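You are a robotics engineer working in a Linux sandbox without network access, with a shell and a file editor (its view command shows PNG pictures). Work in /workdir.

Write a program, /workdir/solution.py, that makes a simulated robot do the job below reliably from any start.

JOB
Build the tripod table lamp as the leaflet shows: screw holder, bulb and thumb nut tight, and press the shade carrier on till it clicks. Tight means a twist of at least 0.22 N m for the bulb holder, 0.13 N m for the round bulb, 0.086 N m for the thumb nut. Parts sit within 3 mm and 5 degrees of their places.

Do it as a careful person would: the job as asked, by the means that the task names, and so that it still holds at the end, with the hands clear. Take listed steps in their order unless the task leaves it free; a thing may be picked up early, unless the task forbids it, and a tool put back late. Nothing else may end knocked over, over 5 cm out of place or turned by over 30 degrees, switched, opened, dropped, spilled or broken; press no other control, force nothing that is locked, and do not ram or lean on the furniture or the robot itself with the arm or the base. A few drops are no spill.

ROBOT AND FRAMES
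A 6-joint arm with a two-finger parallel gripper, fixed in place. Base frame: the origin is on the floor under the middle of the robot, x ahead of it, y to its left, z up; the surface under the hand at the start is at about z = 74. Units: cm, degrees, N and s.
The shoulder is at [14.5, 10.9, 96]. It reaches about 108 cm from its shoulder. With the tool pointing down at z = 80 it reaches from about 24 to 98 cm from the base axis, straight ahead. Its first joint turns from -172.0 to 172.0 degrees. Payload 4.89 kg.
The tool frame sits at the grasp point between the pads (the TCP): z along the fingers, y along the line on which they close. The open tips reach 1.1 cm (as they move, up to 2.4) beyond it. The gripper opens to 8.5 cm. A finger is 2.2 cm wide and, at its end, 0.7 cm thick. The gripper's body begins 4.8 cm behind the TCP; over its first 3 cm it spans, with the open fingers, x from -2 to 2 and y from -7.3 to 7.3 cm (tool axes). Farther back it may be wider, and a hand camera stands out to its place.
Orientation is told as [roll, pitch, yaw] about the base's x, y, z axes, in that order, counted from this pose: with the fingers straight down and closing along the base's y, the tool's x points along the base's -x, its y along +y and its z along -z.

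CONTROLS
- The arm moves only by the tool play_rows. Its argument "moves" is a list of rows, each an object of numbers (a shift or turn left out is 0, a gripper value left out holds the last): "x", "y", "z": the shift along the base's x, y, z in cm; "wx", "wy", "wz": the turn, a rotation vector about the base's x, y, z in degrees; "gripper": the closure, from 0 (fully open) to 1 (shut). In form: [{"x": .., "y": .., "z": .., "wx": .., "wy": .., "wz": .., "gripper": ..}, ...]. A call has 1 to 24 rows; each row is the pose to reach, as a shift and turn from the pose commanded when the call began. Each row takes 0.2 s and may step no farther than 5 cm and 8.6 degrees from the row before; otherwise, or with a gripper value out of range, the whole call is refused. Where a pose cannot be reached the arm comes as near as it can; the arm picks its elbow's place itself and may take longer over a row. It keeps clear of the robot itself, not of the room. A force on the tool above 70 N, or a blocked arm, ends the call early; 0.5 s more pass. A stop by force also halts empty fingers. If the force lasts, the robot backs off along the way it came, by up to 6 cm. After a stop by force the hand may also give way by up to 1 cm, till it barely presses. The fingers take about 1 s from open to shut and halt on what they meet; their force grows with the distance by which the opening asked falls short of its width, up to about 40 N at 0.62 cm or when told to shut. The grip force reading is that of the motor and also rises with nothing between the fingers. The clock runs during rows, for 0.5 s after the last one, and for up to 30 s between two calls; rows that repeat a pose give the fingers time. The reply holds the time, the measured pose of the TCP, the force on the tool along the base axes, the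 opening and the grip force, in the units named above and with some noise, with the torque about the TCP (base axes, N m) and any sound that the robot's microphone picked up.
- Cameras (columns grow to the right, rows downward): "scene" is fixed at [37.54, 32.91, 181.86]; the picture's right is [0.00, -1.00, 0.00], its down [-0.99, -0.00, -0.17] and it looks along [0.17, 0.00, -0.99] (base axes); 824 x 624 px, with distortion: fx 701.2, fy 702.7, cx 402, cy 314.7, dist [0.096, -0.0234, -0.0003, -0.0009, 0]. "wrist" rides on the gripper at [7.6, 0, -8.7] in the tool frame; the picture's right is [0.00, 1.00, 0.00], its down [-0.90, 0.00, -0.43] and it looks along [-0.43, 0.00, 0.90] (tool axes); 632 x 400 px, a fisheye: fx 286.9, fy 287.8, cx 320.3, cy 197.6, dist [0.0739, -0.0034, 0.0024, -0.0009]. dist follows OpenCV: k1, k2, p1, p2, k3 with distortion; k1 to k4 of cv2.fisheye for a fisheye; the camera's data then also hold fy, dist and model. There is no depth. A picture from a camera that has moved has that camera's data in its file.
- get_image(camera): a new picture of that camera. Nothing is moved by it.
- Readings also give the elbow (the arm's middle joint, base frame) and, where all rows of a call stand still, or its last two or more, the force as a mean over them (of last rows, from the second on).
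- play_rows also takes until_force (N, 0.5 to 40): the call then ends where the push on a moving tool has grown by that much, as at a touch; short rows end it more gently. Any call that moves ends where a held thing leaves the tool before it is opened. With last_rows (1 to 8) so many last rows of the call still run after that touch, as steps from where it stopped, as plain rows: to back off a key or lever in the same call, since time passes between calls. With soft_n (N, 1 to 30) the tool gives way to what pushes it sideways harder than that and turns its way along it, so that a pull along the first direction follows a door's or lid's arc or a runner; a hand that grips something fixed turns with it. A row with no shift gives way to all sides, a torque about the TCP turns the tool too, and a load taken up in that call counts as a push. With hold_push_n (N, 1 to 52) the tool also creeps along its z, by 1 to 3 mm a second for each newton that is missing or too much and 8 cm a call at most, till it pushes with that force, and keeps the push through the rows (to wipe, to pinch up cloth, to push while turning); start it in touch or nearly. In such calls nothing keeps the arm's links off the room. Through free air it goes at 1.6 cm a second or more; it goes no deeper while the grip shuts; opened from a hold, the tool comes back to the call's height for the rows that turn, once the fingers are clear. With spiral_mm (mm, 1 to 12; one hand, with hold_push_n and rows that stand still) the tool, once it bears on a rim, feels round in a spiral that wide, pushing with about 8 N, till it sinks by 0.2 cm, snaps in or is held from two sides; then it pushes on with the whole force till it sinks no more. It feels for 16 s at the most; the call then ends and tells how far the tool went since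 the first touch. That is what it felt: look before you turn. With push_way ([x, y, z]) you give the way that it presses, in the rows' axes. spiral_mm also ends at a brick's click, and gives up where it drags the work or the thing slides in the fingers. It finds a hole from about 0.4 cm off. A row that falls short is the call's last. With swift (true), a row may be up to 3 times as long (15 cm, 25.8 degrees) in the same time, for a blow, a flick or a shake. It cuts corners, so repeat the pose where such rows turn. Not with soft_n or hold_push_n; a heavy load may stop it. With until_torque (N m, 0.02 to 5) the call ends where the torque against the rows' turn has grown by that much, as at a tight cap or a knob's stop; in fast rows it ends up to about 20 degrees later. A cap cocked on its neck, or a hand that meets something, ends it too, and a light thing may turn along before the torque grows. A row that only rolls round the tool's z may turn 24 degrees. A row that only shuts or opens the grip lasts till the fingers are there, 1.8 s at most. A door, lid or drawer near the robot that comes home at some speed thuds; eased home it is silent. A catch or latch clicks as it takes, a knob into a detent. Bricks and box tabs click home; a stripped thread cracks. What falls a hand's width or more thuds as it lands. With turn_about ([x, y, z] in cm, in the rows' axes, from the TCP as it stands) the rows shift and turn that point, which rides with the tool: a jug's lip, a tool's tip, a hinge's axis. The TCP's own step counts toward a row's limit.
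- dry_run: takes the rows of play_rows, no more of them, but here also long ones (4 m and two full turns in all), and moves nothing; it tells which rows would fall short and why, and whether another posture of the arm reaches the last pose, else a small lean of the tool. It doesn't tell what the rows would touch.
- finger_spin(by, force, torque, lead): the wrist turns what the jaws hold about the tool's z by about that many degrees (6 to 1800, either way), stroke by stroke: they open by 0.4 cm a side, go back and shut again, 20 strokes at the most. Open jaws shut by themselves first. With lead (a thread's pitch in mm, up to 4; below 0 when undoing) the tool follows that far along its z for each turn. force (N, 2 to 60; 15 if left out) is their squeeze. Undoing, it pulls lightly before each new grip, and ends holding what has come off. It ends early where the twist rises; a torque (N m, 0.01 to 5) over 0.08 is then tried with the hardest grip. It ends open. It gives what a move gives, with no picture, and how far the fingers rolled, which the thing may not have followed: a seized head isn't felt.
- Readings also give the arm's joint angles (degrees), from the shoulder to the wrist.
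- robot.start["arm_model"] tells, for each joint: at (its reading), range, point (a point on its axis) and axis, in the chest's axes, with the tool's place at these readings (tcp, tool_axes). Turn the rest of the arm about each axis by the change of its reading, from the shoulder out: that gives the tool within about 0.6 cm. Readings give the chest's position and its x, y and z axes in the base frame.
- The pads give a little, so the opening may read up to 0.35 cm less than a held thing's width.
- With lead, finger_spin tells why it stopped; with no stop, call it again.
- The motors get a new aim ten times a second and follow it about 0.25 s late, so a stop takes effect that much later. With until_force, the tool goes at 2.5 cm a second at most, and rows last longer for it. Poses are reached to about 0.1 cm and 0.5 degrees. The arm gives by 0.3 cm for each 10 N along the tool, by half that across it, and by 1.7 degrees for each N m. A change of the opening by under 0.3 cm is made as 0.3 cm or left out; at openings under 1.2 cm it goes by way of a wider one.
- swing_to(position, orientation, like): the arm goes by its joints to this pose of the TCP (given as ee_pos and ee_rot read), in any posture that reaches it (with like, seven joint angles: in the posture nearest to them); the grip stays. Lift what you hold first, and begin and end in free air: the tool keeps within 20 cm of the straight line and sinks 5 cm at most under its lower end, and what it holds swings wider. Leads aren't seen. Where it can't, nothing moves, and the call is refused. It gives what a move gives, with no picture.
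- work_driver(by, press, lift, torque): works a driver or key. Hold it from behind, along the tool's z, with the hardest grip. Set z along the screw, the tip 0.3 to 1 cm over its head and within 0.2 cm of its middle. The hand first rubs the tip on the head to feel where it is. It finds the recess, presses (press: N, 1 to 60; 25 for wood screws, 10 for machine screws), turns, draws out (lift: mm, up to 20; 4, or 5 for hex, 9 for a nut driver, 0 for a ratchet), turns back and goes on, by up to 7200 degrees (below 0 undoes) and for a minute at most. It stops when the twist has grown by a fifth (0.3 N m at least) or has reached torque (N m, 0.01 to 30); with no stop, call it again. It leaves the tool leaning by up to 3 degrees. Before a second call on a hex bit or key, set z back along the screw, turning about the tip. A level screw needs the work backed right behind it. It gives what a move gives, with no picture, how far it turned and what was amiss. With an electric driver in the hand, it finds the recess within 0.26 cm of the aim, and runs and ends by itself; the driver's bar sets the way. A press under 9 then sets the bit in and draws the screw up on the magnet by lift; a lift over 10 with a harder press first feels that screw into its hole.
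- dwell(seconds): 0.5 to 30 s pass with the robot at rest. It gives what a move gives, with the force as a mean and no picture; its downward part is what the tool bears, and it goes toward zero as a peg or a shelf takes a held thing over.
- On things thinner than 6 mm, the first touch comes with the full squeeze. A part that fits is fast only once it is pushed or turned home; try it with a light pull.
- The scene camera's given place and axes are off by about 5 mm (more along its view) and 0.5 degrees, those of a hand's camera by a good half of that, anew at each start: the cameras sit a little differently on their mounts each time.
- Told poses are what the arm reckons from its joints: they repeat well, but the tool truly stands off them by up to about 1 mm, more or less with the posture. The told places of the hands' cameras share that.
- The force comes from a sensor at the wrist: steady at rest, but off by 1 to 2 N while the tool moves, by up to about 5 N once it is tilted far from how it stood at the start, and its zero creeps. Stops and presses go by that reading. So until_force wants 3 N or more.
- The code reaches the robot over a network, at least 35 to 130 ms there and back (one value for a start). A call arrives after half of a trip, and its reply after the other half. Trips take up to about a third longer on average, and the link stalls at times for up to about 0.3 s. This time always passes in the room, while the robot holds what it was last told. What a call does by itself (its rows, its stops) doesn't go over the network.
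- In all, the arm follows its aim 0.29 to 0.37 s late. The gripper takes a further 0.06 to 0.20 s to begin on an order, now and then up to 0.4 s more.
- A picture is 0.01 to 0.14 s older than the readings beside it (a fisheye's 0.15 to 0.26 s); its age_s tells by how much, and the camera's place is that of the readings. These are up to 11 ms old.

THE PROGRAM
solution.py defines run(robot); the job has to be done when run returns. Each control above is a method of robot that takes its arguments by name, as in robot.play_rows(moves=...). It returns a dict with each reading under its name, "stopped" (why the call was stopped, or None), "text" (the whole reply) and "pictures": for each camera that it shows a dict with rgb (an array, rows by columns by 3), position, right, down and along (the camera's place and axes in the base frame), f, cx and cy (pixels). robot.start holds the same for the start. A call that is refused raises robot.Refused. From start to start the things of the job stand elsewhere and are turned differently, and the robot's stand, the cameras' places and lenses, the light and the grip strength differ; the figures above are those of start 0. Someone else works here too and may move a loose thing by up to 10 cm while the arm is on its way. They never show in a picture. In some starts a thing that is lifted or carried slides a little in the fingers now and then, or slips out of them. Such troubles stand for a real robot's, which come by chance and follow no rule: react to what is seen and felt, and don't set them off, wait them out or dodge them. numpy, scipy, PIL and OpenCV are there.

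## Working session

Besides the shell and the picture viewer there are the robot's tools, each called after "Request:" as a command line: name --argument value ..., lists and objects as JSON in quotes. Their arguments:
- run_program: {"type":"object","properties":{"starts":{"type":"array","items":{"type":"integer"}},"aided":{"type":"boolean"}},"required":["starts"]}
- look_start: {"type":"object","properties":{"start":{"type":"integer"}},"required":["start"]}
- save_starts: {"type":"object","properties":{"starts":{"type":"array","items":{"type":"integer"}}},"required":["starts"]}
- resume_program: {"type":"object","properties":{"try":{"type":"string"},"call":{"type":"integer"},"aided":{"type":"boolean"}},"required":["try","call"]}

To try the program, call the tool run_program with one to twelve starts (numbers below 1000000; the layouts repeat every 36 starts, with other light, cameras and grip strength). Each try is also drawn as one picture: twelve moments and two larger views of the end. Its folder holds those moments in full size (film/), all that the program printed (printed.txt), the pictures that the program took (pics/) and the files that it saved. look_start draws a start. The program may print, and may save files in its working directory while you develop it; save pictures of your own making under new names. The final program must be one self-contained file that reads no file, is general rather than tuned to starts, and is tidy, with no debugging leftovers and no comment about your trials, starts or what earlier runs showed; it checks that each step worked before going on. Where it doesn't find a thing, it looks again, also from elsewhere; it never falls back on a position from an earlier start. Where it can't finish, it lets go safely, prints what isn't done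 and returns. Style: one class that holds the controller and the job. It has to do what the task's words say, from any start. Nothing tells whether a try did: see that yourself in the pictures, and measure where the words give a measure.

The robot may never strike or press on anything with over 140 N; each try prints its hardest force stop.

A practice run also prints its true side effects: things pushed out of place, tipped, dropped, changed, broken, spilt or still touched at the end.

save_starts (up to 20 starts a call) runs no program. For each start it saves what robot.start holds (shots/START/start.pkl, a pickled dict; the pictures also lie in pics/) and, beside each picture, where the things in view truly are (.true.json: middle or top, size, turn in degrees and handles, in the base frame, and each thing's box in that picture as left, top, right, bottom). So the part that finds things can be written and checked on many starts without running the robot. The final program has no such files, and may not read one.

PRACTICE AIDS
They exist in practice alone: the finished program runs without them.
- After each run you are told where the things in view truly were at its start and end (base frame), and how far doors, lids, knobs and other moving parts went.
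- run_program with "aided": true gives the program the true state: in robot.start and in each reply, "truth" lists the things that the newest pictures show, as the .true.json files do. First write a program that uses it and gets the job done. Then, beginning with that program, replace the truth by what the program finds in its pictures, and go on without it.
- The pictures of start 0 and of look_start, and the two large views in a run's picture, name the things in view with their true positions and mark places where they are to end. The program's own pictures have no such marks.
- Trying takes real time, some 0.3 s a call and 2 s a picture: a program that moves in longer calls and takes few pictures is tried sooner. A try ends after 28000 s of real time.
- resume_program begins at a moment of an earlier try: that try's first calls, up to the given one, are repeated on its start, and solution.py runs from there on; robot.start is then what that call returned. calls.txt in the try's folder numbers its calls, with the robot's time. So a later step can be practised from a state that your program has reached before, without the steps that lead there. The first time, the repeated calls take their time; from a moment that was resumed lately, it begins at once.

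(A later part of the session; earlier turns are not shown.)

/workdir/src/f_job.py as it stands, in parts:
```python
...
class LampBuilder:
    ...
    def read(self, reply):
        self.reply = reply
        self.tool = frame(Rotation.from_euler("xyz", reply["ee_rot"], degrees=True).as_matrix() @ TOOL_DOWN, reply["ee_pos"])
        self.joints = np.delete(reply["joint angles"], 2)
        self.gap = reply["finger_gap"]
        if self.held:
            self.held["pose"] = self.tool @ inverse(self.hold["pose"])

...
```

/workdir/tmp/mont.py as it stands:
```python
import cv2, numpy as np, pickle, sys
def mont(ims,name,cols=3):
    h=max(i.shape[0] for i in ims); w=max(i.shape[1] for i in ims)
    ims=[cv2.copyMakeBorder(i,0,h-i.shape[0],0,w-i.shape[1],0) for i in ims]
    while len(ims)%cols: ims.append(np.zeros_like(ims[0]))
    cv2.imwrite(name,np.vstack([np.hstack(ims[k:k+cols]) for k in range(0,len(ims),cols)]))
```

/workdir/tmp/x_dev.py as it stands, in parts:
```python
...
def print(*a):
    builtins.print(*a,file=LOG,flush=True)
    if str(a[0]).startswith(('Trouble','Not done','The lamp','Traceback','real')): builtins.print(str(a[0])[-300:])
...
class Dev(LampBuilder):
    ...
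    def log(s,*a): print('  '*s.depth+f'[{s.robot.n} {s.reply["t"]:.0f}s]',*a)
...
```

Request:
run_program --starts '[0,1,2,3,4,5,6,7,8,9,11,12]' --aided true

```text
start 0: the program ran to its end; ended at 99 s after 51 calls; force stops 0; side effects: none; picture: runs/030_start0/film.png
truly, at the start (base frame, cm): lamp foot middle [66.3, 32.4, 82.1], turned -66.0 degrees; lamp leg middle [68.3, 17.3, 74.7], turned -88.0 degrees; lamp leg middle [66.9, 6.8, 74.7], turned -90.0 degrees; lamp leg middle [69.1, -4.3, 74.7], turned -98.0 degrees; lamp hub middle [48.6, 31.4, 75.0], turned -42.0 degrees; drum shade middle [77.4, 56.0, 79.3], turned 176.0 degrees; bulb holder middle [41.1, 11.6, 75.8], turned 0.0 degrees; round bulb middle [50.6, 6.4, 75.5], turned 42.0 degrees; shade carrier middle [49.5, 47.7, 75.8], turned 8.0 degrees; thumb nut middle [61.6, 61.4, 75.2], turned 57.0 degrees; block letter middle [53.0, -12.5, 77.4], turned -90.0 degrees; block letter middle [53.0, -20.5, 77.4], turned -90.0 degrees; bulb stand middle [56.0, -4.5, 75.0], turned -90.0 degrees; block letter middle [62.0, -12.5, 77.4], turned -90.0 degrees; block letter middle [53.0, -28.5, 77.4], turned -90.0 degrees; block letter middle [62.0, -20.5, 77.4], turned -90.0 degrees
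truly, at the end (base frame, cm): lamp foot middle [66.3, 32.4, 82.1], turned -66.0 degrees; lamp leg middle [68.3, 17.3, 74.7], turned -88.0 degrees; lamp leg middle [66.9, 6.8, 74.7], turned -90.0 degrees; lamp leg middle [69.1, -4.3, 74.7], turned -98.0 degrees; lamp hub middle [48.6, 31.4, 75.0], turned -42.0 degrees; drum shade middle [77.4, 56.0, 79.3], turned 176.0 degrees; bulb holder middle [41.1, 11.6, 75.8], turned 0.0 degrees; round bulb middle [50.6, 6.4, 75.5], turned 42.0 degrees; shade carrier middle [49.5, 47.7, 75.8], turned 8.0 degrees; thumb nut middle [61.6, 61.4, 75.2], turned 57.0 degrees; bulb stand middle [56.0, -4.5, 75.0], turned -90.0 degrees; lamp leaflet middle [89.6, 16.3, 87.3], turned -91.0 degrees; block letter middle [53.0, -12.5, 77.4], turned -90.0 degrees; block letter middle [62.0, -12.5, 77.4], turned -90.0 degrees
real 102 s

start 1: the program ran to its end; ended at 108 s after 53 calls; force stops 0; side effects: none; picture: runs/030_start1/film.png
truly, at the start (base frame, cm): lamp foot middle [40.2, 73.2, 82.1], turned -100.0 degrees; lamp leg middle [51.8, 62.9, 74.7], turned -44.0 degrees; lamp leg middle [56.9, 57.5, 74.7], turned -47.0 degrees; lamp leg middle [67.0, 55.3, 74.7], turned -48.0 degrees; lamp hub middle [45.6, 49.6, 75.0], turned 106.0 degrees; drum shade middle [22.1, 92.8, 79.3], turned -51.0 degrees; bulb holder middle [21.1, 52.7, 75.8], turned -130.0 degrees; round bulb middle [24.6, 37.0, 75.5], turned 79.0 degrees; shade carrier middle [12.6, 60.0, 75.8], turned -53.0 degrees; thumb nut middle [34.9, 87.0, 75.2], turned -120.0 degrees
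truly, at the end (base frame, cm): lamp foot middle [40.2, 73.2, 82.1], turned -100.0 degrees; lamp leg middle [51.8, 62.9, 74.7], turned -44.0 degrees; lamp leg middle [56.9, 57.5, 74.7], turned -47.0 degrees; lamp leg middle [67.0, 55.3, 74.7], turned -48.0 degrees; lamp hub middle [45.6, 49.6, 75.0], turned 106.0 degrees; drum shade middle [22.1, 92.8, 79.3], turned -51.0 degrees; round bulb middle [24.6, 37.0, 75.5], turned 79.0 degrees; shade carrier middle [12.6, 60.0, 75.8], turned -53.0 degrees; thumb nut middle [34.9, 87.0, 75.2], turned -120.0 degrees; lamp leaflet middle [59.7, 84.4, 87.3], turned -45.0 degrees; bulb stand middle [53.4, 40.0, 75.0], turned -45.0 degrees; block letter middle [63.3, 38.5, 77.4], turned -45.0 degrees; block letter middle [56.9, 32.2, 77.4], turned -45.0 degrees
real 99 s

start 2: the program ran to its end; ended at 94 s after 51 calls; force stops 0; side effects: none; picture: runs/030_start2/film.png
truly, at the start (base frame, cm): lamp foot middle [61.4, 37.3, 82.1], turned 172.0 degrees; lamp leg middle [71.0, 19.5, 74.7], turned -88.0 degrees; lamp leg middle [69.5, 9.4, 74.7], turned -89.0 degrees; lamp leg middle [74.5, 1.5, 74.7], turned -87.0 degrees; lamp hub middle [74.7, 34.8, 75.0], turned -98.0 degrees; drum shade middle [62.8, 59.1, 79.3], turned 168.0 degrees; bulb holder middle [58.7, 18.1, 75.8], turned -105.0 degrees; round bulb middle [46.9, 1.9, 75.5], turned -154.0 degrees; shade carrier middle [46.2, 21.2, 75.8], turned -171.0 degrees; thumb nut middle [43.2, 48.2, 75.2], turned 19.0 degrees; block letter middle [62.0, -15.5, 77.4], turned -90.0 degrees; block letter middle [53.0, -15.5, 77.4], turned -90.0 degrees; block letter middle [53.0, -23.5, 77.4], turned -90.0 degrees; block letter middle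 [62.0, -23.5, 77.4], turned -90.0 degrees; block letter middle [62.0, -7.5, 77.4], turned -90.0 degrees; block letter middle [53.0, -7.5, 77.4], turned -90.0 degrees
truly, at the end (base frame, cm): lamp foot middle [61.4, 37.3, 82.1], turned 172.0 degrees; lamp leg middle [71.0, 19.5, 74.7], turned -88.0 degrees; lamp leg middle [69.5, 9.4, 74.7], turned -89.0 degrees; lamp leg middle [74.5, 1.5, 74.7], turned -87.0 degrees; lamp hub middle [74.7, 34.8, 75.0], turned -98.0 degrees; drum shade middle [62.8, 59.1, 79.3], turned 168.0 degrees; bulb holder middle [58.7, 18.1, 75.8], turned -105.0 degrees; round bulb middle [46.9, 1.9, 75.5], turned -154.0 degrees; shade carrier middle [46.2, 21.2, 75.8], turned -171.0 degrees; bulb stand middle [56.0, 0.5, 75.0], turned -90.0 degrees; lamp leaflet middle [91.2, 27.6, 87.3], turned -90.0 degrees; block letter middle [53.0, -7.5, 77.4], turned -90.0 degrees; block letter middle [62.0, -7.5, 77.4], turned -90.0 degrees
real 98 s

start 3: the program ran to its end; ended at 111 s after 56 calls; force stops 0; side effects: none; picture: runs/030_start3/film.png
truly, at the start (base frame, cm): lamp foot middle [40.9, 62.3, 82.1], turned 130.0 degrees; lamp leg middle [60.3, 63.8, 74.7], turned -43.0 degrees; lamp leg middle [63.5, 56.5, 74.7], turned -44.0 degrees; lamp leg middle [74.7, 52.6, 74.7], turned -39.0 degrees; lamp hub middle [45.7, 44.1, 75.0], turned -76.0 degrees; drum shade middle [29.7, 95.5, 79.3], turned -51.0 degrees; bulb holder middle [55.6, 47.4, 75.8], turned -25.0 degrees; round bulb middle [32.4, 44.6, 75.5], turned -118.0 degrees; shade carrier middle [40.4, 83.9, 75.8], turned -38.0 degrees; thumb nut middle [28.5, 75.9, 75.2], turned 88.0 degrees; bulb stand middle [60.5, 40.0, 75.0], turned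 -45.0 degrees; block letter middle [64.0, 32.2, 77.4], turned -45.0 degrees; block letter middle [70.4, 38.5, 77.4], turned -45.0 degrees
truly, at the end (base frame, cm): lamp foot middle [40.9, 62.3, 82.1], turned 130.0 degrees; lamp leg middle [60.3, 63.8, 74.7], turned -43.0 degrees; lamp leg middle [63.5, 56.5, 74.7], turned -44.0 degrees; lamp leg middle [74.7, 52.6, 74.7], turned -39.0 degrees; lamp hub middle [45.7, 44.1, 75.0], turned -76.0 degrees; drum shade middle [29.7, 95.5, 79.3], turned -51.0 degrees; bulb holder middle [55.6, 47.4, 75.8], turned -25.0 degrees; round bulb middle [32.4, 44.6, 75.5], turned -118.0 degrees; shade carrier middle [40.4, 83.9, 75.8], turned -38.0 degrees; thumb nut middle [28.5, 75.9, 75.2], turned 88.0 degrees; bulb stand middle [60.5, 40.0, 75.0], turned -45.0 degrees; block letter middle [64.0, 32.2, 77.4], turned -45.0 degrees; block letter middle [70.4, 38.5, 77.4], turned -45.0 degrees; lamp leaflet middle [66.7, 84.4, 87.3], turned -45.0 degrees; block letter middle [69.7, 26.5, 77.4], turned -45.0 degrees
real 98 s

start 4: the program ran to its end; ended at 98 s after 49 calls; force stops 0; side effects: none; picture: runs/030_start4/film.png
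truly, at the start (base frame, cm): lamp foot middle [69.7, 18.1, 82.1], turned 170.0 degrees; lamp leg middle [71.7, 2.4, 74.7], turned -94.0 degrees; lamp leg middle [71.0, -5.0, 74.7], turned -90.0 degrees; lamp leg middle [70.5, -14.1, 74.7], turned -82.0 degrees; lamp hub middle [57.0, 3.1, 75.0], turned 169.0 degrees; drum shade middle [81.2, 43.7, 79.3], turned -87.0 degrees; bulb holder middle [41.3, 21.3, 75.8], turned 67.0 degrees; round bulb middle [52.9, -6.8, 75.5], turned -166.0 degrees; shade carrier middle [51.7, 17.4, 75.8], turned 20.0 degrees; thumb nut middle [45.5, 41.0, 75.2], turned -126.0 degrees
truly, at the end (base frame, cm): lamp foot middle [69.7, 18.1, 82.1], turned 170.0 degrees; lamp leg middle [71.7, 2.4, 74.7], turned -94.0 degrees; lamp leg middle [71.0, -5.0, 74.7], turned -90.0 degrees; lamp leg middle [70.5, -14.1, 74.7], turned -82.0 degrees; lamp hub middle [57.0, 3.1, 75.0], turned 169.0 degrees; drum shade middle [81.2, 43.7, 79.3], turned -87.0 degrees; bulb holder middle [41.3, 21.3, 75.8], turned 67.0 degrees; round bulb middle [52.9, -6.8, 75.5], turned -166.0 degrees; shade carrier middle [51.7, 17.4, 75.8], turned 20.0 degrees; thumb nut middle [45.5, 41.0, 75.2], turned -126.0 degrees; lamp leaflet middle [91.1, 8.8, 87.3], turned -88.0 degrees; bulb stand middle [56.0, -14.5, 75.0], turned -90.0 degrees; block letter middle [62.0, -22.5, 77.4], turned -90.0 degrees; block letter middle [53.0, -22.5, 77.4], turned -90.0 degrees
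real 97 s

start 5: the program ran to its end; ended at 214 s after 113 calls; force stops 0; side effects: none; picture: runs/030_start5/film.png
truly, at the start (base frame, cm): lamp foot middle [40.8, 64.5, 82.1], turned 45.0 degrees; lamp leg middle [56.0, 60.4, 74.7], turned -37.0 degrees; lamp leg middle [65.3, 57.4, 74.7], turned -44.0 degrees; lamp leg middle [74.0, 50.4, 74.7], turned -26.0 degrees; lamp hub middle [55.4, 72.7, 75.0], turned 72.0 degrees; drum shade middle [28.5, 88.6, 79.3], turned -139.0 degrees; bulb holder middle [57.8, 47.4, 75.8], turned 29.0 degrees; round bulb middle [48.3, 40.0, 75.5], turned 59.0 degrees; shade carrier middle [16.9, 67.1, 75.8], turned -58.0 degrees; thumb nut middle [44.2, 78.0, 75.2], turned 21.0 degrees
truly, at the end (base frame, cm): lamp foot middle [32.3, 61.1, 82.1], turned 42.0 degrees; lamp leg middle [56.0, 60.4, 74.7], turned -37.0 degrees; lamp leg middle [65.3, 57.4, 74.7], turned -44.0 degrees; lamp leg middle [74.0, 50.4, 74.7], turned -26.0 degrees; lamp hub middle [55.4, 72.7, 75.0], turned 72.0 degrees; drum shade middle [28.5, 88.6, 79.3], turned -139.0 degrees; bulb holder middle [57.8, 47.4, 75.8], turned 29.0 degrees; round bulb middle [48.3, 40.0, 75.5], turned 59.0 degrees; shade carrier middle [16.9, 67.1, 75.8], turned -58.0 degrees; thumb nut middle [44.2, 78.0, 75.2], turned 21.0 degrees; bulb stand middle [60.5, 40.0, 75.0], turned -45.0 degrees; block letter middle [64.0, 32.2, 77.4], turned -45.0 degrees
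Trouble: the foot isn't where it was seen.
real 165 s

start 6: the program ran to its end; ended at 325 s after 171 calls; force stops 0; side effects: none; picture: runs/030_start6/film.png
truly, at the start (base frame, cm): lamp foot middle [8.7, 59.2, 82.1], turned 40.0 degrees; lamp leg middle [44.9, 62.6, 74.7], turned -45.0 degrees; lamp leg middle [49.6, 56.3, 74.7], turned -43.0 degrees; lamp leg middle [53.2, 49.5, 74.7], turned -42.0 degrees; lamp hub middle [30.5, 47.7, 75.0], turned 49.0 degrees; drum shade middle [14.3, 92.0, 79.3], turned -149.0 degrees; bulb holder middle [31.6, 58.6, 75.8], turned -63.0 degrees; round bulb middle [27.5, 77.0, 75.5], turned 19.0 degrees; shade carrier middle [20.3, 69.2, 75.8], turned 40.0 degrees; thumb nut middle [-2.7, 77.8, 75.2], turned -85.0 degrees; bulb stand middle [46.3, 40.0, 75.0], turned -45.0 degrees
truly, at the end (base frame, cm): lamp foot middle [8.7, 59.2, 82.1], turned 40.0 degrees; lamp leg middle [44.9, 62.6, 74.7], turned -45.0 degrees; lamp leg middle [49.6, 56.3, 74.7], turned -43.0 degrees; lamp leg middle [53.2, 49.5, 74.7], turned -42.0 degrees; lamp hub middle [30.5, 47.7, 75.0], turned 49.0 degrees; drum shade middle [14.3, 92.0, 79.3], turned -149.0 degrees; bulb holder middle [31.6, 58.6, 75.8], turned -63.0 degrees; round bulb middle [27.5, 77.0, 75.5], turned 19.0 degrees; shade carrier middle [20.3, 69.2, 75.8], turned 40.0 degrees; thumb nut middle [-2.7, 77.8, 75.2], turned -85.0 degrees
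Trouble: the foot wasn't found.
Trouble: the foot wasn't found.
Trouble: the foot wasn't found.
Trouble: the foot wasn't found.
Trouble: the foot wasn't found.
real 175 s

start 7: the program ran to its end; ended at 95 s after 51 calls; force stops 0; side effects: none; picture: runs/030_start7/film.png
truly, at the start (base frame, cm): lamp foot middle [71.6, 39.1, 82.1], turned 9.0 degrees; lamp leg middle [81.4, 17.5, 74.7], turned -88.0 degrees; lamp leg middle [81.8, 10.0, 74.7], turned -88.0 degrees; lamp leg middle [83.0, -0.7, 74.7], turned -80.0 degrees; lamp hub middle [53.9, 30.1, 75.0], turned -54.0 degrees; drum shade middle [80.0, 58.5, 79.3], turned -90.0 degrees; bulb holder middle [72.2, 25.0, 75.8], turned -4.0 degrees; round bulb middle [46.4, 20.0, 75.5], turned 108.0 degrees; shade carrier middle [57.6, 62.8, 75.8], turned 171.0 degrees; thumb nut middle [66.6, 56.7, 75.2], turned -66.0 degrees
truly, at the end (base frame, cm): lamp foot middle [71.6, 39.1, 82.1], turned 9.0 degrees; lamp leg middle [81.4, 17.5, 74.7], turned -88.0 degrees; lamp leg middle [81.8, 10.0, 74.7], turned -88.0 degrees; lamp leg middle [83.0, -0.7, 74.7], turned -80.0 degrees; lamp hub middle [53.9, 30.1, 75.0], turned -54.0 degrees; drum shade middle [80.0, 58.5, 79.3], turned -90.0 degrees; bulb holder middle [72.2, 25.0, 75.8], turned -4.0 degrees; round bulb middle [46.4, 20.0, 75.5], turned 108.0 degrees; shade carrier middle [57.6, 62.8, 75.8], turned 171.0 degrees; thumb nut middle [66.6, 56.7, 75.2], turned -66.0 degrees; bulb stand middle [66.0, 0.5, 75.0], turned -90.0 degrees; lamp leaflet middle [101.3, 28.2, 87.3], turned -89.0 degrees; block letter middle [63.0, -7.5, 77.4], turned -90.0 degrees; block letter middle [72.0, -7.5, 77.4], turned -90.0 degrees
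real 100 s

start 8: the program ran to its end; ended at 109 s after 56 calls; force stops 0; side effects: none; picture: runs/030_start8/film.png
truly, at the start (base frame, cm): lamp foot middle [35.0, 68.0, 82.1], turned -57.0 degrees; lamp leg middle [47.3, 60.5, 74.7], turned -37.0 degrees; lamp leg middle [52.8, 52.9, 74.7], turned -49.0 degrees; lamp leg middle [63.4, 46.1, 74.7], turned -49.0 degrees; lamp hub middle [26.5, 50.3, 75.0], turned -70.0 degrees; drum shade middle [19.3, 87.9, 79.3], turned -137.0 degrees; bulb holder middle [43.5, 45.9, 75.8], turned -49.0 degrees; round bulb middle [24.0, 37.8, 75.5], turned 99.0 degrees; shade carrier middle [19.2, 60.9, 75.8], turned -112.0 degrees; thumb nut middle [10.9, 66.0, 75.2], turned 35.0 degrees; block letter middle [53.4, 28.6, 77.4], turned -45.0 degrees; bulb stand middle [49.9, 36.4, 75.0], turned -45.0 degrees; block letter middle [59.8, 35.0, 77.4], turned -45.0 degrees; block letter middle [59.0, 23.0, 77.4], turned -45.0 degrees; block letter middle [65.4, 29.3, 77.4], turned -45.0 degrees; block letter middle [64.7, 17.3, 77.4], turned -45.0 degrees
truly, at the end (base frame, cm): lamp foot middle [35.0, 68.0, 82.1], turned -57.0 degrees; lamp leg middle [47.3, 60.5, 74.7], turned -37.0 degrees; lamp leg middle [52.8, 52.9, 74.7], turned -49.0 degrees; lamp leg middle [63.4, 46.1, 74.7], turned -49.0 degrees; lamp hub middle [26.5, 50.3, 75.0], turned -70.0 degrees; drum shade middle [19.3, 87.9, 79.3], turned -137.0 degrees; bulb holder middle [43.5, 45.9, 75.8], turned -49.0 degrees; round bulb middle [24.0, 37.8, 75.5], turned 99.0 degrees; shade carrier middle [19.2, 60.9, 75.8], turned -112.0 degrees; thumb nut middle [10.9, 66.0, 75.2], turned 35.0 degrees; bulb stand middle [49.9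, 36.4, 75.0], turned -45.0 degrees; lamp leaflet middle [55.7, 78.5, 87.3], turned -45.0 degrees; block letter middle [53.4, 28.6, 77.4], turned -45.0 degrees; block letter middle [59.8, 35.0, 77.4], turned -45.0 degrees
real 88 s

start 9: the program ran to its end; ended at 110 s after 56 calls; force stops 0; side effects: none; picture: runs/030_start9/film.png
truly, at the start (base frame, cm): lamp foot middle [37.0, 72.8, 82.1], turned -38.0 degrees; lamp leg middle [56.6, 67.1, 74.7], turned -41.0 degrees; lamp leg middle [60.8, 60.8, 74.7], turned -45.0 degrees; lamp leg middle [71.2, 58.8, 74.7], turned -40.0 degrees; lamp hub middle [41.6, 88.0, 75.0], turned -81.0 degrees; drum shade middle [22.5, 98.9, 79.3], turned 5.0 degrees; bulb holder middle [44.2, 59.1, 75.8], turned 91.0 degrees; round bulb middle [34.3, 39.2, 75.5], turned 178.0 degrees; shade carrier middle [17.0, 64.1, 75.8], turned -134.0 degrees; thumb nut middle [20.0, 78.3, 75.2], turned -18.0 degrees; block letter middle [60.5, 35.7, 77.4], turned -45.0 degrees; block letter middle [66.1, 30.1, 77.4], turned -45.0 degrees; block letter middle [71.8, 24.4, 77.4], turned -45.0 degrees; block letter middle [66.8, 42.1, 77.4], turned -45.0 degrees; bulb stand middle [56.9, 43.5, 75.0], turned -45.0 degrees; block letter middle [72.5, 36.4, 77.4], turned -45.0 degrees
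truly, at the end (base frame, cm): lamp foot middle [37.0, 72.8, 82.1], turned -38.0 degrees; lamp leg middle [56.6, 67.1, 74.7], turned -41.0 degrees; lamp leg middle [60.8, 60.8, 74.7], turned -45.0 degrees; lamp leg middle [71.2, 58.8, 74.7], turned -40.0 degrees; lamp hub middle [41.6, 88.0, 75.0], turned -81.0 degrees; drum shade middle [22.5, 98.9, 79.3], turned 5.0 degrees; bulb holder middle [44.2, 59.1, 75.8], turned 91.0 degrees; round bulb middle [34.3, 39.2, 75.5], turned 178.0 degrees; shade carrier middle [17.0, 64.1, 75.8], turned -134.0 degrees; thumb nut middle [20.0, 78.3, 75.2], turned -18.0 degrees; bulb stand middle [56.9, 43.5, 75.0], turned -45.0 degrees; lamp leaflet middle [63.2, 87.9, 87.3], turned -45.0 degrees; block letter middle [60.5, 35.7, 77.4], turned -45.0 degrees; block letter middle [66.8, 42.1, 77.4], turned -45.0 degrees
real 98 s

start 11: the program ran to its end; ended at 112 s after 53 calls; force stops 0; side effects: none; picture: runs/030_start11/film.png
truly, at the start (base frame, cm): lamp foot middle [42.0, 75.7, 82.1], turned -15.0 degrees; lamp leg middle [55.1, 66.6, 74.7], turned -45.0 degrees; lamp leg middle [61.2, 62.1, 74.7], turned -43.0 degrees; lamp leg middle [65.8, 53.7, 74.7], turned -36.0 degrees; lamp hub middle [45.9, 41.0, 75.0], turned -35.0 degrees; drum shade middle [20.9, 98.2, 79.3], turned -122.0 degrees; bulb holder middle [47.4, 57.5, 75.8], turned -22.0 degrees; round bulb middle [73.7, 48.0, 75.5], turned 13.0 degrees; shade carrier middle [16.8, 68.5, 75.8], turned -178.0 degrees; thumb nut middle [21.6, 57.9, 75.2], turned -39.0 degrees
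truly, at the end (base frame, cm): lamp foot middle [42.0, 75.7, 82.1], turned -15.0 degrees; lamp leg middle [55.1, 66.6, 74.7], turned -45.0 degrees; lamp leg middle [61.2, 62.1, 74.7], turned -43.0 degrees; lamp leg middle [65.8, 53.7, 74.7], turned -36.0 degrees; lamp hub middle [45.9, 41.0, 75.0], turned -35.0 degrees; drum shade middle [20.9, 98.2, 79.3], turned -122.0 degrees; bulb holder middle [47.4, 57.5, 75.8], turned -22.0 degrees; round bulb middle [73.7, 48.0, 75.5], turned 13.0 degrees; shade carrier middle [16.8, 68.5, 75.8], turned -178.0 degrees; thumb nut middle [21.6, 57.9, 75.2], turned -39.0 degrees; lamp leaflet middle [59.9, 89.5, 87.3], turned -46.0 degrees; bulb stand middle [56.9, 43.5, 75.0], turned -45.0 degrees; block letter middle [60.5, 35.7, 77.4], turned -45.0 degrees; block letter middle [66.8, 42.1, 77.4], turned -45.0 degrees
real 95 s

start 12: the program ran to its end; ended at 108 s after 56 calls; force stops 0; side effects: none; picture: runs/030_start12/film.png
truly, at the start (base frame, cm): lamp foot middle [47.9, 68.3, 82.1], turned -59.0 degrees; lamp leg middle [60.0, 56.9, 74.7], turned -49.0 degrees; lamp leg middle [68.1, 53.0, 74.7], turned -46.0 degrees; lamp leg middle [72.0, 46.2, 74.7], turned -39.0 degrees; lamp hub middle [41.7, 48.4, 75.0], turned 103.0 degrees; drum shade middle [33.8, 84.8, 79.3], turned 133.0 degrees; bulb holder middle [41.4, 33.4, 75.8], turned 175.0 degrees; round bulb middle [84.6, 52.4, 75.5], turned 1.0 degrees; shade carrier middle [32.2, 52.1, 75.8], turned -34.0 degrees; thumb nut middle [11.1, 66.3, 75.2], turned 132.0 degrees
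truly, at the end (base frame, cm): lamp foot middle [47.9, 68.3, 82.1], turned -59.0 degrees; lamp leg middle [60.0, 56.9, 74.7], turned -49.0 degrees; lamp leg middle [68.1, 53.0, 74.7], turned -46.0 degrees; lamp leg middle [72.0, 46.2, 74.7], turned -39.0 degrees; lamp hub middle [41.7, 48.4, 75.0], turned 103.0 degrees; drum shade middle [33.8, 84.8, 79.3], turned 133.0 degrees; bulb holder middle [41.4, 33.4, 75.8], turned 175.0 degrees; round bulb middle [84.6, 52.4, 75.5], turned 1.0 degrees; shade carrier middle [32.2, 52.1, 75.8], turned -34.0 degrees; thumb nut middle [11.1, 66.3, 75.2], turned 132.0 degrees; bulb stand middle [64.0, 36.4, 75.0], turned -45.0 degrees; lamp leaflet middle [70.7, 78.0, 87.3], turned -45.0 degrees; block letter middle [67.5, 28.6, 77.4], turned -45.0 degrees; block letter middle [73.9, 35.0, 77.4], turned -45.0 degrees
real 116 s
```

```bash
cd /workdir && cat > tmp/sum.py <<'E'
import sys,glob,re
for d in sorted(glob.glob(f'runs/{sys.argv[1]}_start*'),key=lambda d:int(d.split('start')[1])):
    L=open(d+'/log.txt').read().split('\n'); rep=[l for l in L if re.match(r'     [a-z]+ \[',l)][-12:]
    kinds=[l.split()[0] for l in rep]; 
    errs=[(l.split()[0],max(abs(float(x)) for x in re.search(r'err \[([^\]]*)\]',l).group(1).split())) for l in rep if 'err [' in l]
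    print(d[5:],len([k for k in kinds if k!='mount']),' '.join(f'{k[:3]}{e:.2f}' for k,e in errs),rep[-1][11:] if rep else '')
E
python3 tmp/sum.py 030; cat tmp/show.py; python3 tmp/show.py 030_start6 "range(12)"
```

```text
030_start0 11 foo0.09 sha0.13 leg0.13 leg0.03 leg0.11 hub0.09 hol0.09 bul0.09 sta0.15 car0.09 nut0.14 [-0.25  0.14 -0.82 -0.04  0.24  0.04]
030_start1 11 foo0.04 sha0.11 leg0.03 leg0.05 leg0.04 hub0.05 hol0.06 bul0.11 sta0.04 car0.04 nut0.03 [ 0.08 -0.05 -0.01 -0.13  0.44  0.22]
030_start2 11 foo0.12 sha0.10 leg0.18 leg0.16 leg0.15 hub0.09 hol0.12 bul0.19 sta0.16 car0.16 nut0.10 [-0.05  0.14  0.18  0.05  0.26  0.08]
030_start3 11 foo0.11 sha0.07 leg0.03 leg0.05 leg0.06 hub0.05 hol0.16 bul2.47 sta0.14 car0.07 nut0.08 [ 0.11 -0.23 -0.48 -0.25 -0.17  0.43]
030_start4 11 foo0.25 sha0.41 leg0.29 leg0.31 leg0.31 hub0.17 hol0.30 bul0.28 sta0.21 car0.29 nut0.46 [ 0.15 -0.06  0.06  0.17 -0.04  0.42]
030_start5 10 foo0.15 sha0.23 leg0.16 leg0.22 hub0.12 hol0.09 bul0.05 sta0.05 car0.12 nut0.15 [ 0.14  0.48  0.11  0.11 -0.3   0.26]
030_start6 0  
030_start7 11 foo0.05 sha0.07 leg0.15 leg0.17 leg0.09 hub0.08 hol0.08 bul0.13 sta0.13 car0.08 nut0.08 [ 0.21 -0.05 -0.14 -0.14  0.01  0.11]
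030_start8 11 foo0.09 sha0.14 leg0.16 leg0.15 leg0.71 hub0.11 hol0.12 bul0.14 sta0.19 car0.14 nut0.13 [ 0.12  0.07 -0.08  0.4   0.09 -0.01]
030_start9 11 foo0.07 sha0.09 leg0.04 leg0.04 leg0.05 hub0.08 hol0.10 bul0.06 sta0.03 car0.08 nut0.02 [ 0.06 -0.21  0.07 -0.2  -0.04 -0.1 ]
030_start11 11 foo0.11 sha0.09 leg0.10 leg0.05 leg0.11 hub0.10 hol0.06 bul0.20 sta0.10 car0.12 nut0.15 [ 0.24  0.07  0.12 -0.15 -0.02  0.28]
030_start12 11 foo0.16 sha0.13 leg0.11 leg0.15 leg0.10 hub0.15 hol0.10 bul0.20 sta0.11 car0.17 nut0.10 [ 0.05  0.1   0.13  0.37 -0.01  0.28]
from mont import *
import glob
d=sorted(glob.glob('runs/*/shots.pkl'))[-1] if sys.argv[1]=='-' else glob.glob(f'runs/{sys.argv[1]}*/shots.pkl')[0]
S=pickle.load(open(d,'rb')); print(d,[p['name'] for p in S])
ims=[]
for i in (eval(sys.argv[2]) if len(sys.argv)>2 else range(len(S))):
    p=S[i]; im=p['rgb'][:,:,::-1].copy()
    if im.shape[0]>400: im=cv2.resize(im,(528,400),interpolation=cv2.INTER_AREA)
    cv2.putText(im,p['name'],(5,25),0,0.8,(0,0,255),2); ims.append(im)
mont(ims,'tmp/m.png',min(3,len(ims)))
runs/030_start6/shots.pkl ['0', '1', '2', '3', '4', '5', '6', '7', '8', '9', '10', '11', '12', '13', '14', '15', '16', '17', '18', '19', '20', '21', '22', '23', '24', '25', '26', '27', '28', '29', '30', '31', '32', '33', '34', '35', '36', '37', '38', '39', '40', '41', '42', '43', '44', '45', '46', '47', '48', '49']
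```

View /workdir/tmp/m.png

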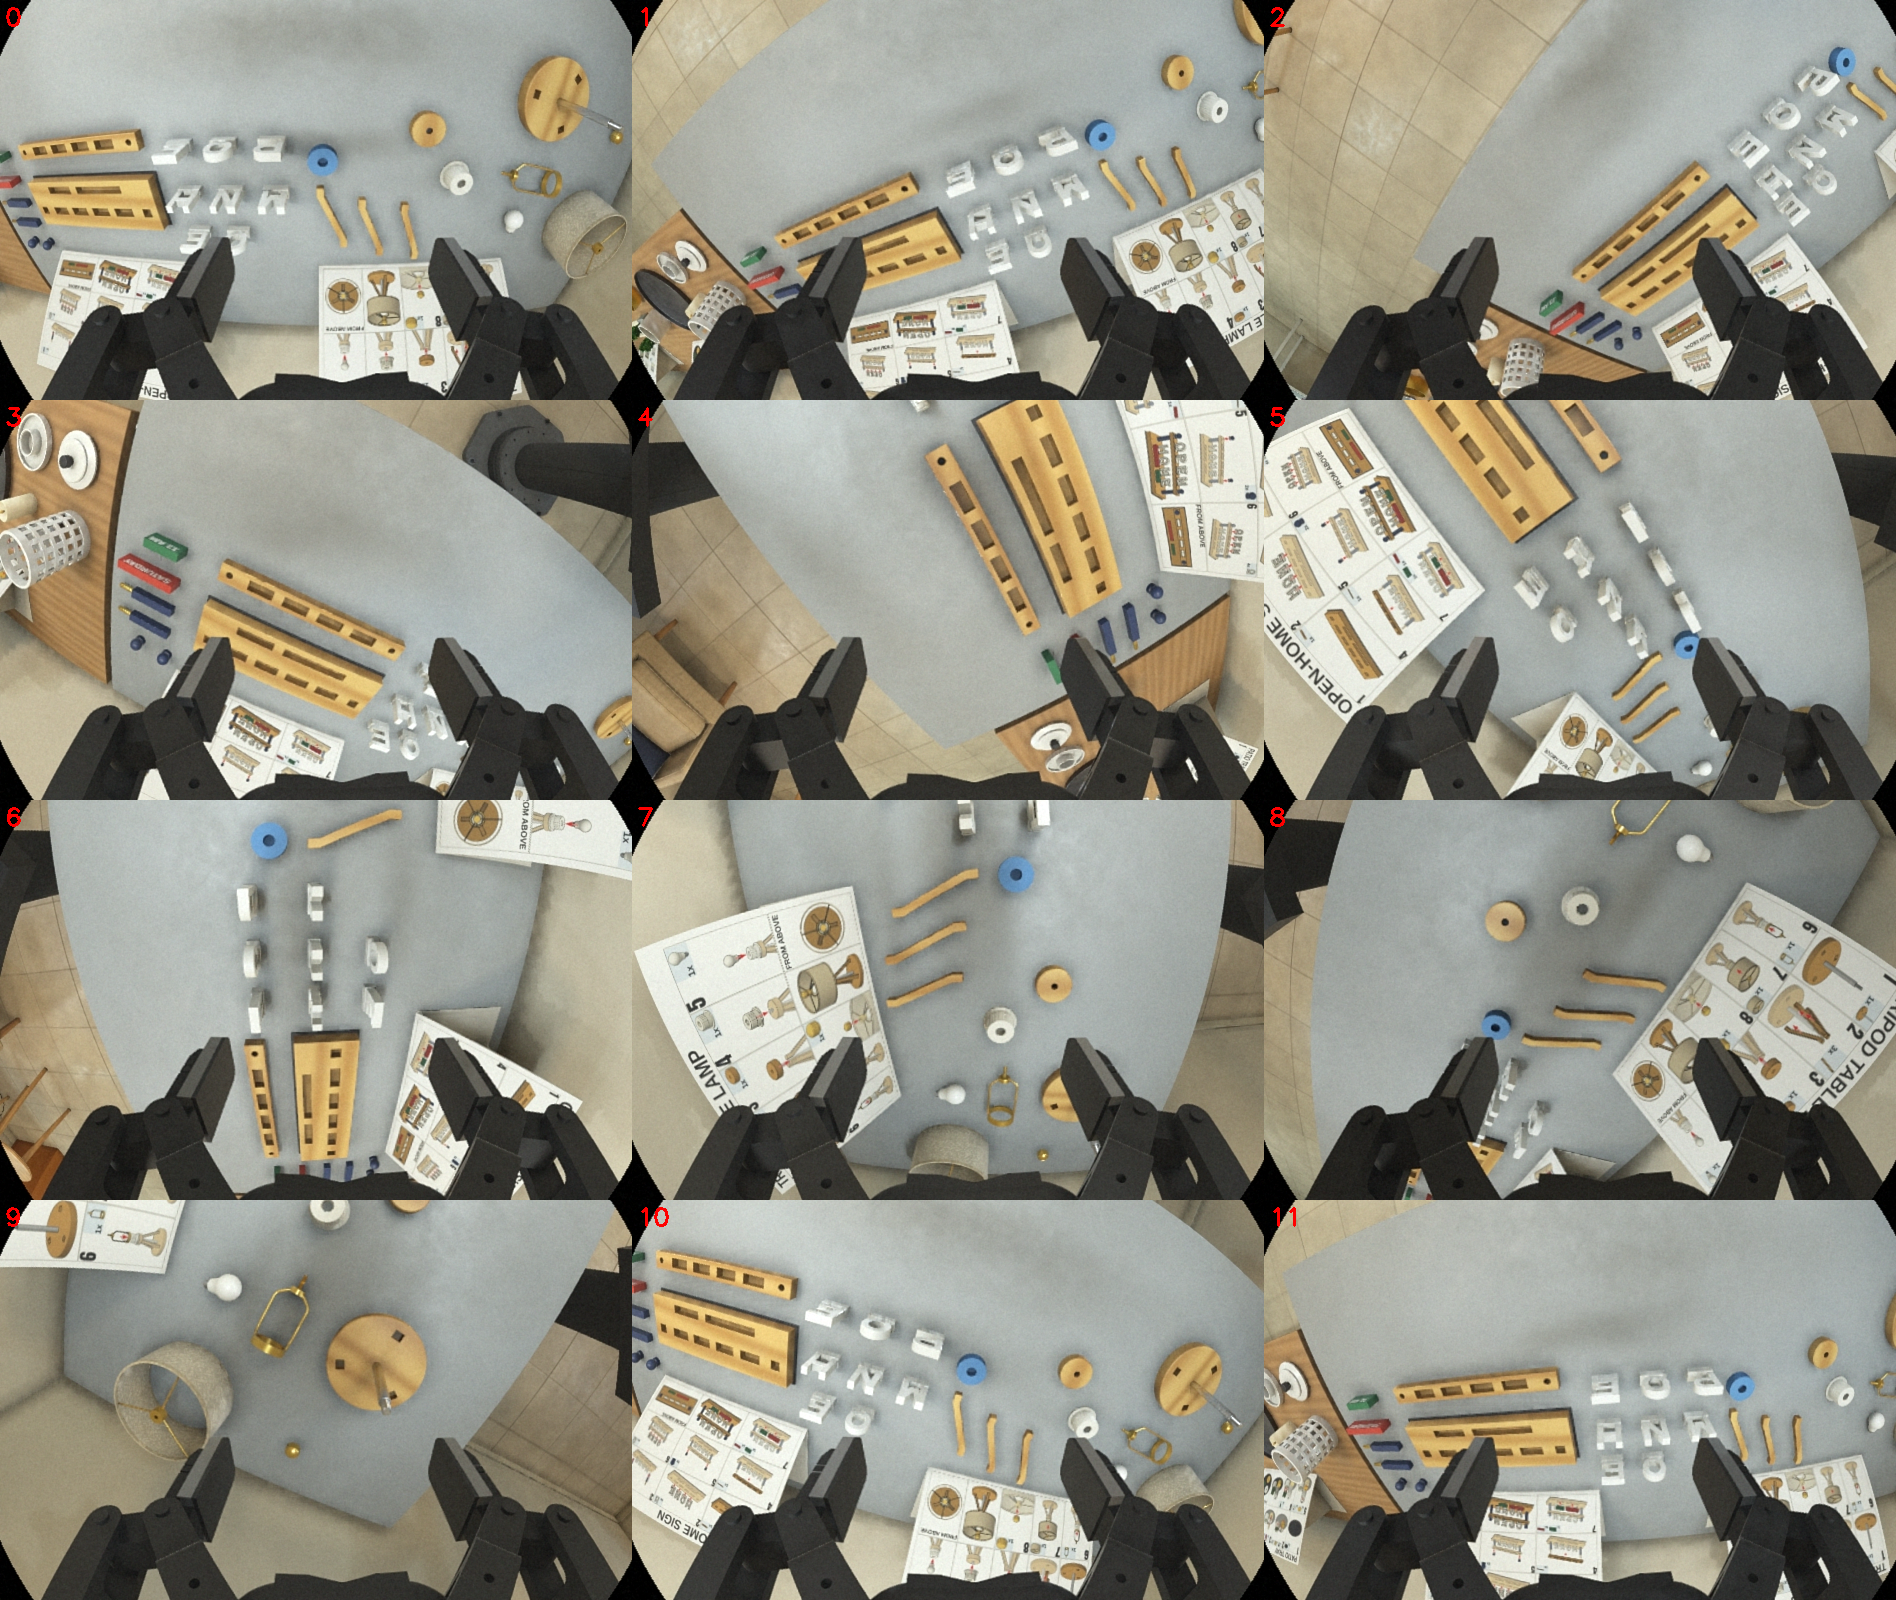

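```bash
cd /workdir && for s in 4 3 8 5; do echo == $s; cut -c1-140 runs/030_start$s/log.txt; done; cat tmp/lay.py
```

```text
== 4
[0 0s] survey
  [27 46s] calibrate
     foot [69.95 18.04 82.19] err [ 0.25 -0.06  0.06] tilt 0.0/0
     shade [81.61 43.73 79.38] err [ 0.41  0.03 -0.01] tilt 0.0/0
     leg [71.99  2.22 74.73] err [ 0.29 -0.18  0.03] tilt 90.0/90
     leg [71.29 -5.31 74.73] err [ 0.29 -0.31  0.03] tilt 90.0/90
     leg [ 70.8  -14.41  74.73] err [ 0.3  -0.31  0.03] tilt 90.0/90
     hub [57.17  3.04 75.  ] err [ 0.17 -0.06  0.  ] tilt 0.0/0
     holder [41.6  21.24 75.75] err [ 0.3  -0.06 -0.02] tilt 0.0/0
     bulb [53.19 -6.97 75.4 ] err [ 0.28 -0.19 -0.11] tilt 71.8/73
     stand [ 56.21 -14.68  75.  ] err [ 0.21 -0.18  0.  ] tilt 0.0/0
     carrier [51.99 17.39 75.76] err [ 0.29  0.01 -0.04] tilt 101.3/101
     nut [45.96 41.   75.25] err [ 0.46 -0.    0.  ] tilt 0.0/0
     mount [ 0.15 -0.06  0.06  0.17 -0.04  0.42]
real 97 s
== 3
[0 0s] survey
  [34 61s] calibrate
     foot [40.79 62.26 82.06] err [-0.11 -0.04 -0.07] tilt 0.0/0
     shade [29.63 95.52 79.38] err [-0.07  0.02 -0.01] tilt 0.0/0
     leg [60.28 63.77 74.73] err [-0.02 -0.03  0.03] tilt 90.0/90
     leg [63.47 56.45 74.73] err [-0.03 -0.05  0.03] tilt 90.0/90
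     leg [74.64 52.63 74.73] err [-0.06  0.03  0.03] tilt 90.0/90
     hub [45.65 44.11 75.  ] err [-0.05  0.01  0.  ] tilt 0.0/0
     holder [55.44 47.44 75.75] err [-0.16  0.04 -0.02] tilt 0.0/0
     bulb [31.36 47.05 75.47] err [-1.05  2.47 -0.04] tilt 70.4/73
     stand [60.36 39.96 75.  ] err [-0.14 -0.04  0.  ] tilt 0.0/0
     carrier [40.31 83.89 75.79] err [-0.07  0.01 -0.01] tilt 101.2/101
     nut [28.42 75.89 75.25] err [-0.08 -0.01  0.  ] tilt 0.0/0
     mount [ 0.11 -0.23 -0.48 -0.25 -0.17  0.43]
real 98 s
== 8
[0 0s] survey
  [34 61s] calibrate
     foot [34.91 67.97 82.08] err [-0.09 -0.03 -0.05] tilt 0.0/0
     shade [19.16 87.85 79.38] err [-0.14 -0.05 -0.01] tilt 0.0/0
     leg [47.14 60.4  74.73] err [-0.16 -0.1   0.03] tilt 90.0/90
     leg [63.25 46.04 74.73] err [-0.15 -0.06  0.03] tilt 90.0/90
     leg [53.01 53.61 74.73] err [0.21 0.71 0.03] tilt 90.0/90
     hub [26.4  50.19 75.  ] err [-0.1  -0.11  0.  ] tilt 0.0/0
     holder [43.38 45.79 75.75] err [-0.12 -0.11 -0.02] tilt 0.0/0
     bulb [23.88 37.71 75.52] err [-0.14 -0.08  0.01] tilt 73.6/74
     stand [49.71 36.38 75.  ] err [-0.19 -0.02  0.  ] tilt 0.0/0
     carrier [19.04 60.84 75.78] err [-0.14 -0.07 -0.02] tilt 101.1/101
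     nut [10.77 65.93 75.25] err [-0.13 -0.07  0.  ] tilt 0.0/0
     mount [ 0.12  0.07 -0.08  0.4   0.09 -0.01]
real 88 s
== 5
[0 0s] survey
  [34 58s] calibrate
Trouble: the foot isn't where it was seen.
[56 109s] survey
  [91 173s] refit foot ['24', '25', '22', '18'] NO 0.01 moved [0. 0. 0. 0. 0. 0.] err [8.56 3.59 0.12] tilt 0.0/0
  [91 173s] refit shade ['25', '26', '24', '18'] OK 0.56 moved [-0.05 -0.12  0.    0.    0.    0.42] err [-0.12  0.13 -0.01] tilt 0.0/0
  [91 173s] refit leg ['24', '23', '25', '22', '17'] OK 0.60 moved [-0.05  0.07  0.    0.    0.    0.22] err [0.12 0.18 0.03] tilt 90.0/90
  [91 173s] refit leg ['23', '24', '22', '25', '17'] OK 0.45 moved [ 0.03  0.21  0.   -0.    0.    0.05] err [0.25 0.38 0.03] tilt 90.0/90
  [91 173s] refit leg ['23', '22', '17', '18', '25'] NO 0.29 moved [0. 0. 0. 0. 0. 0.] err [0.2  0.04 0.03] tilt 90.0/90
  [91 173s] refit hub ['24', '25', '22', '17', '18'] OK 0.46 moved [-0.05  0.1   0.    0.    0.    0.  ] err [0.06 0.21 0.  ] tilt 0.0/0
  [91 173s] refit holder ['23', '22', '17', '25', '18'] OK 0.53 moved [-0.06  0.03  0.    0.    0.    0.  ] err [ 0.03  0.12 -0.02] tilt 0.0
  [91 173s] refit bulb ['24', '23', '17', '22', '18'] OK 0.75 moved [ 0.05  0.03  0.12  1.25  0.24 -0.17] err [0.05 0.06 0.12] tilt 71.4/73
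  [91 173s] refit stand ['23', '22', '17', '19'] OK 0.75 moved [-0.02 -0.02  0.    0.    0.    0.  ] 
  [91 173s] refit carrier ['26', '25', '24', '17', '20'] OK 0.58 moved [-0.02  0.04 -0.03  2.49  1.54  0.23] err [-0.06  0.09  0.04] tilt 10
  [91 173s] refit nut ['25', '24', '22', '18'] OK 0.52 moved [ 0.01 -0.05  0.    0.    0.    0.  ] err [-0.06  0.24  0.  ] tilt 0.0/0
  [91 173s] calibrate
     foot [32.27 61.25 82.08] err [-0.03  0.15 -0.04] tilt 0.0/0
     shade [28.49 88.83 79.38] err [-0.01  0.23 -0.01] tilt 0.0/0
     leg [56.15 60.56 74.73] err [0.15 0.16 0.03] tilt 90.0/90
     leg [65.47 57.62 74.73] err [0.17 0.22 0.03] tilt 90.0/90
     hub [55.44 72.82 75.  ] err [0.04 0.12 0.  ] tilt 0.0/0
     holder [57.82 47.49 75.75] err [ 0.02  0.09 -0.02] tilt 0.0/0
     bulb [48.33 39.98 75.45] err [ 0.03  0.   -0.05] tilt 75.1/73
     stand [60.52 40.05 75.  ] err [0.02 0.05 0.  ] tilt 0.0/0
     carrier [16.84 67.21 75.8 ] err [-0.04  0.12  0.01] tilt 101.3/101
     nut [44.17 78.15 75.25] err [-0.03  0.15  0.  ] tilt 0.0/0
     mount [ 0.14  0.48  0.11  0.11 -0.3   0.26]
real 165 s
import pickle, json, numpy as np, cv2
def things(i):
    T={}
    for c in ('scene','wrist'):
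        for t in json.load(open(f'/workdir/shots/{i}/pics/000_{c}.true.json'))['things']:
            T[(t['name'],tuple(t['centre']))]=t
    return list(T.values())
if __name__=='__main__':
  W=[]
  for i in range(36):
    T=things(i)
    im=np.full((300,330,3),255,np.uint8)
    P=lambda p:(int(250-p[1]*2.2),int(260-p[0]*2.2))
    cv2.circle(im,P((0,0)),20,(0,0,0),1)
    for r in (50,98): cv2.circle(im,P((0,0)),int(r*2.2),(220,220,220),1)
    col={'lamp foot':(0,120,200),'thumb nut':(0,200,200),'lamp leg':(0,80,160),'bulb stand':(255,0,0),'bulb holder':(90,90,90),'block letter':(190,190,190),'drum shade':(100,150,100),'shade carrier':(0,180,0),'round bulb':(255,0,255),'lamp hub':(0,0,255)}
    for t in T:
        c=np.array(t['centre']);a=np.radians(t['yaw'])
        if t['name']=='lamp leg':
            d=np.array([-np.sin(a),np.cos(a),0])*6.6; cv2.line(im,P(c-d),P(c+d),col[t['name']],3)
        else: cv2.circle(im,P(c),int(max(t['size'][0],12 if 'carrier' in t['name'] else 0)*1.1),col[t['name']],2)
    cv2.putText(im,str(i),(5,25),0,0.8,(0,0,255),2); W.append(im)
  cv2.imwrite('tmp/m.png',np.vstack([np.hstack(W[k:k+6]) for k in range(0,36,6)]))
  R={}
  for i in range(36):
    for t in things(i):
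        c=t['centre'];R.setdefault(t['name'],[]).append((np.hypot(c[0],c[1]),np.degrees(np.arctan2(c[1],c[0])),*t['size'],t['tilt'],t['foot_top_z'][0]))
  for k,v in R.items(): v=np.array(v);print(k,len(v),v.min(0).round(1),v.max(0).round(1))
```

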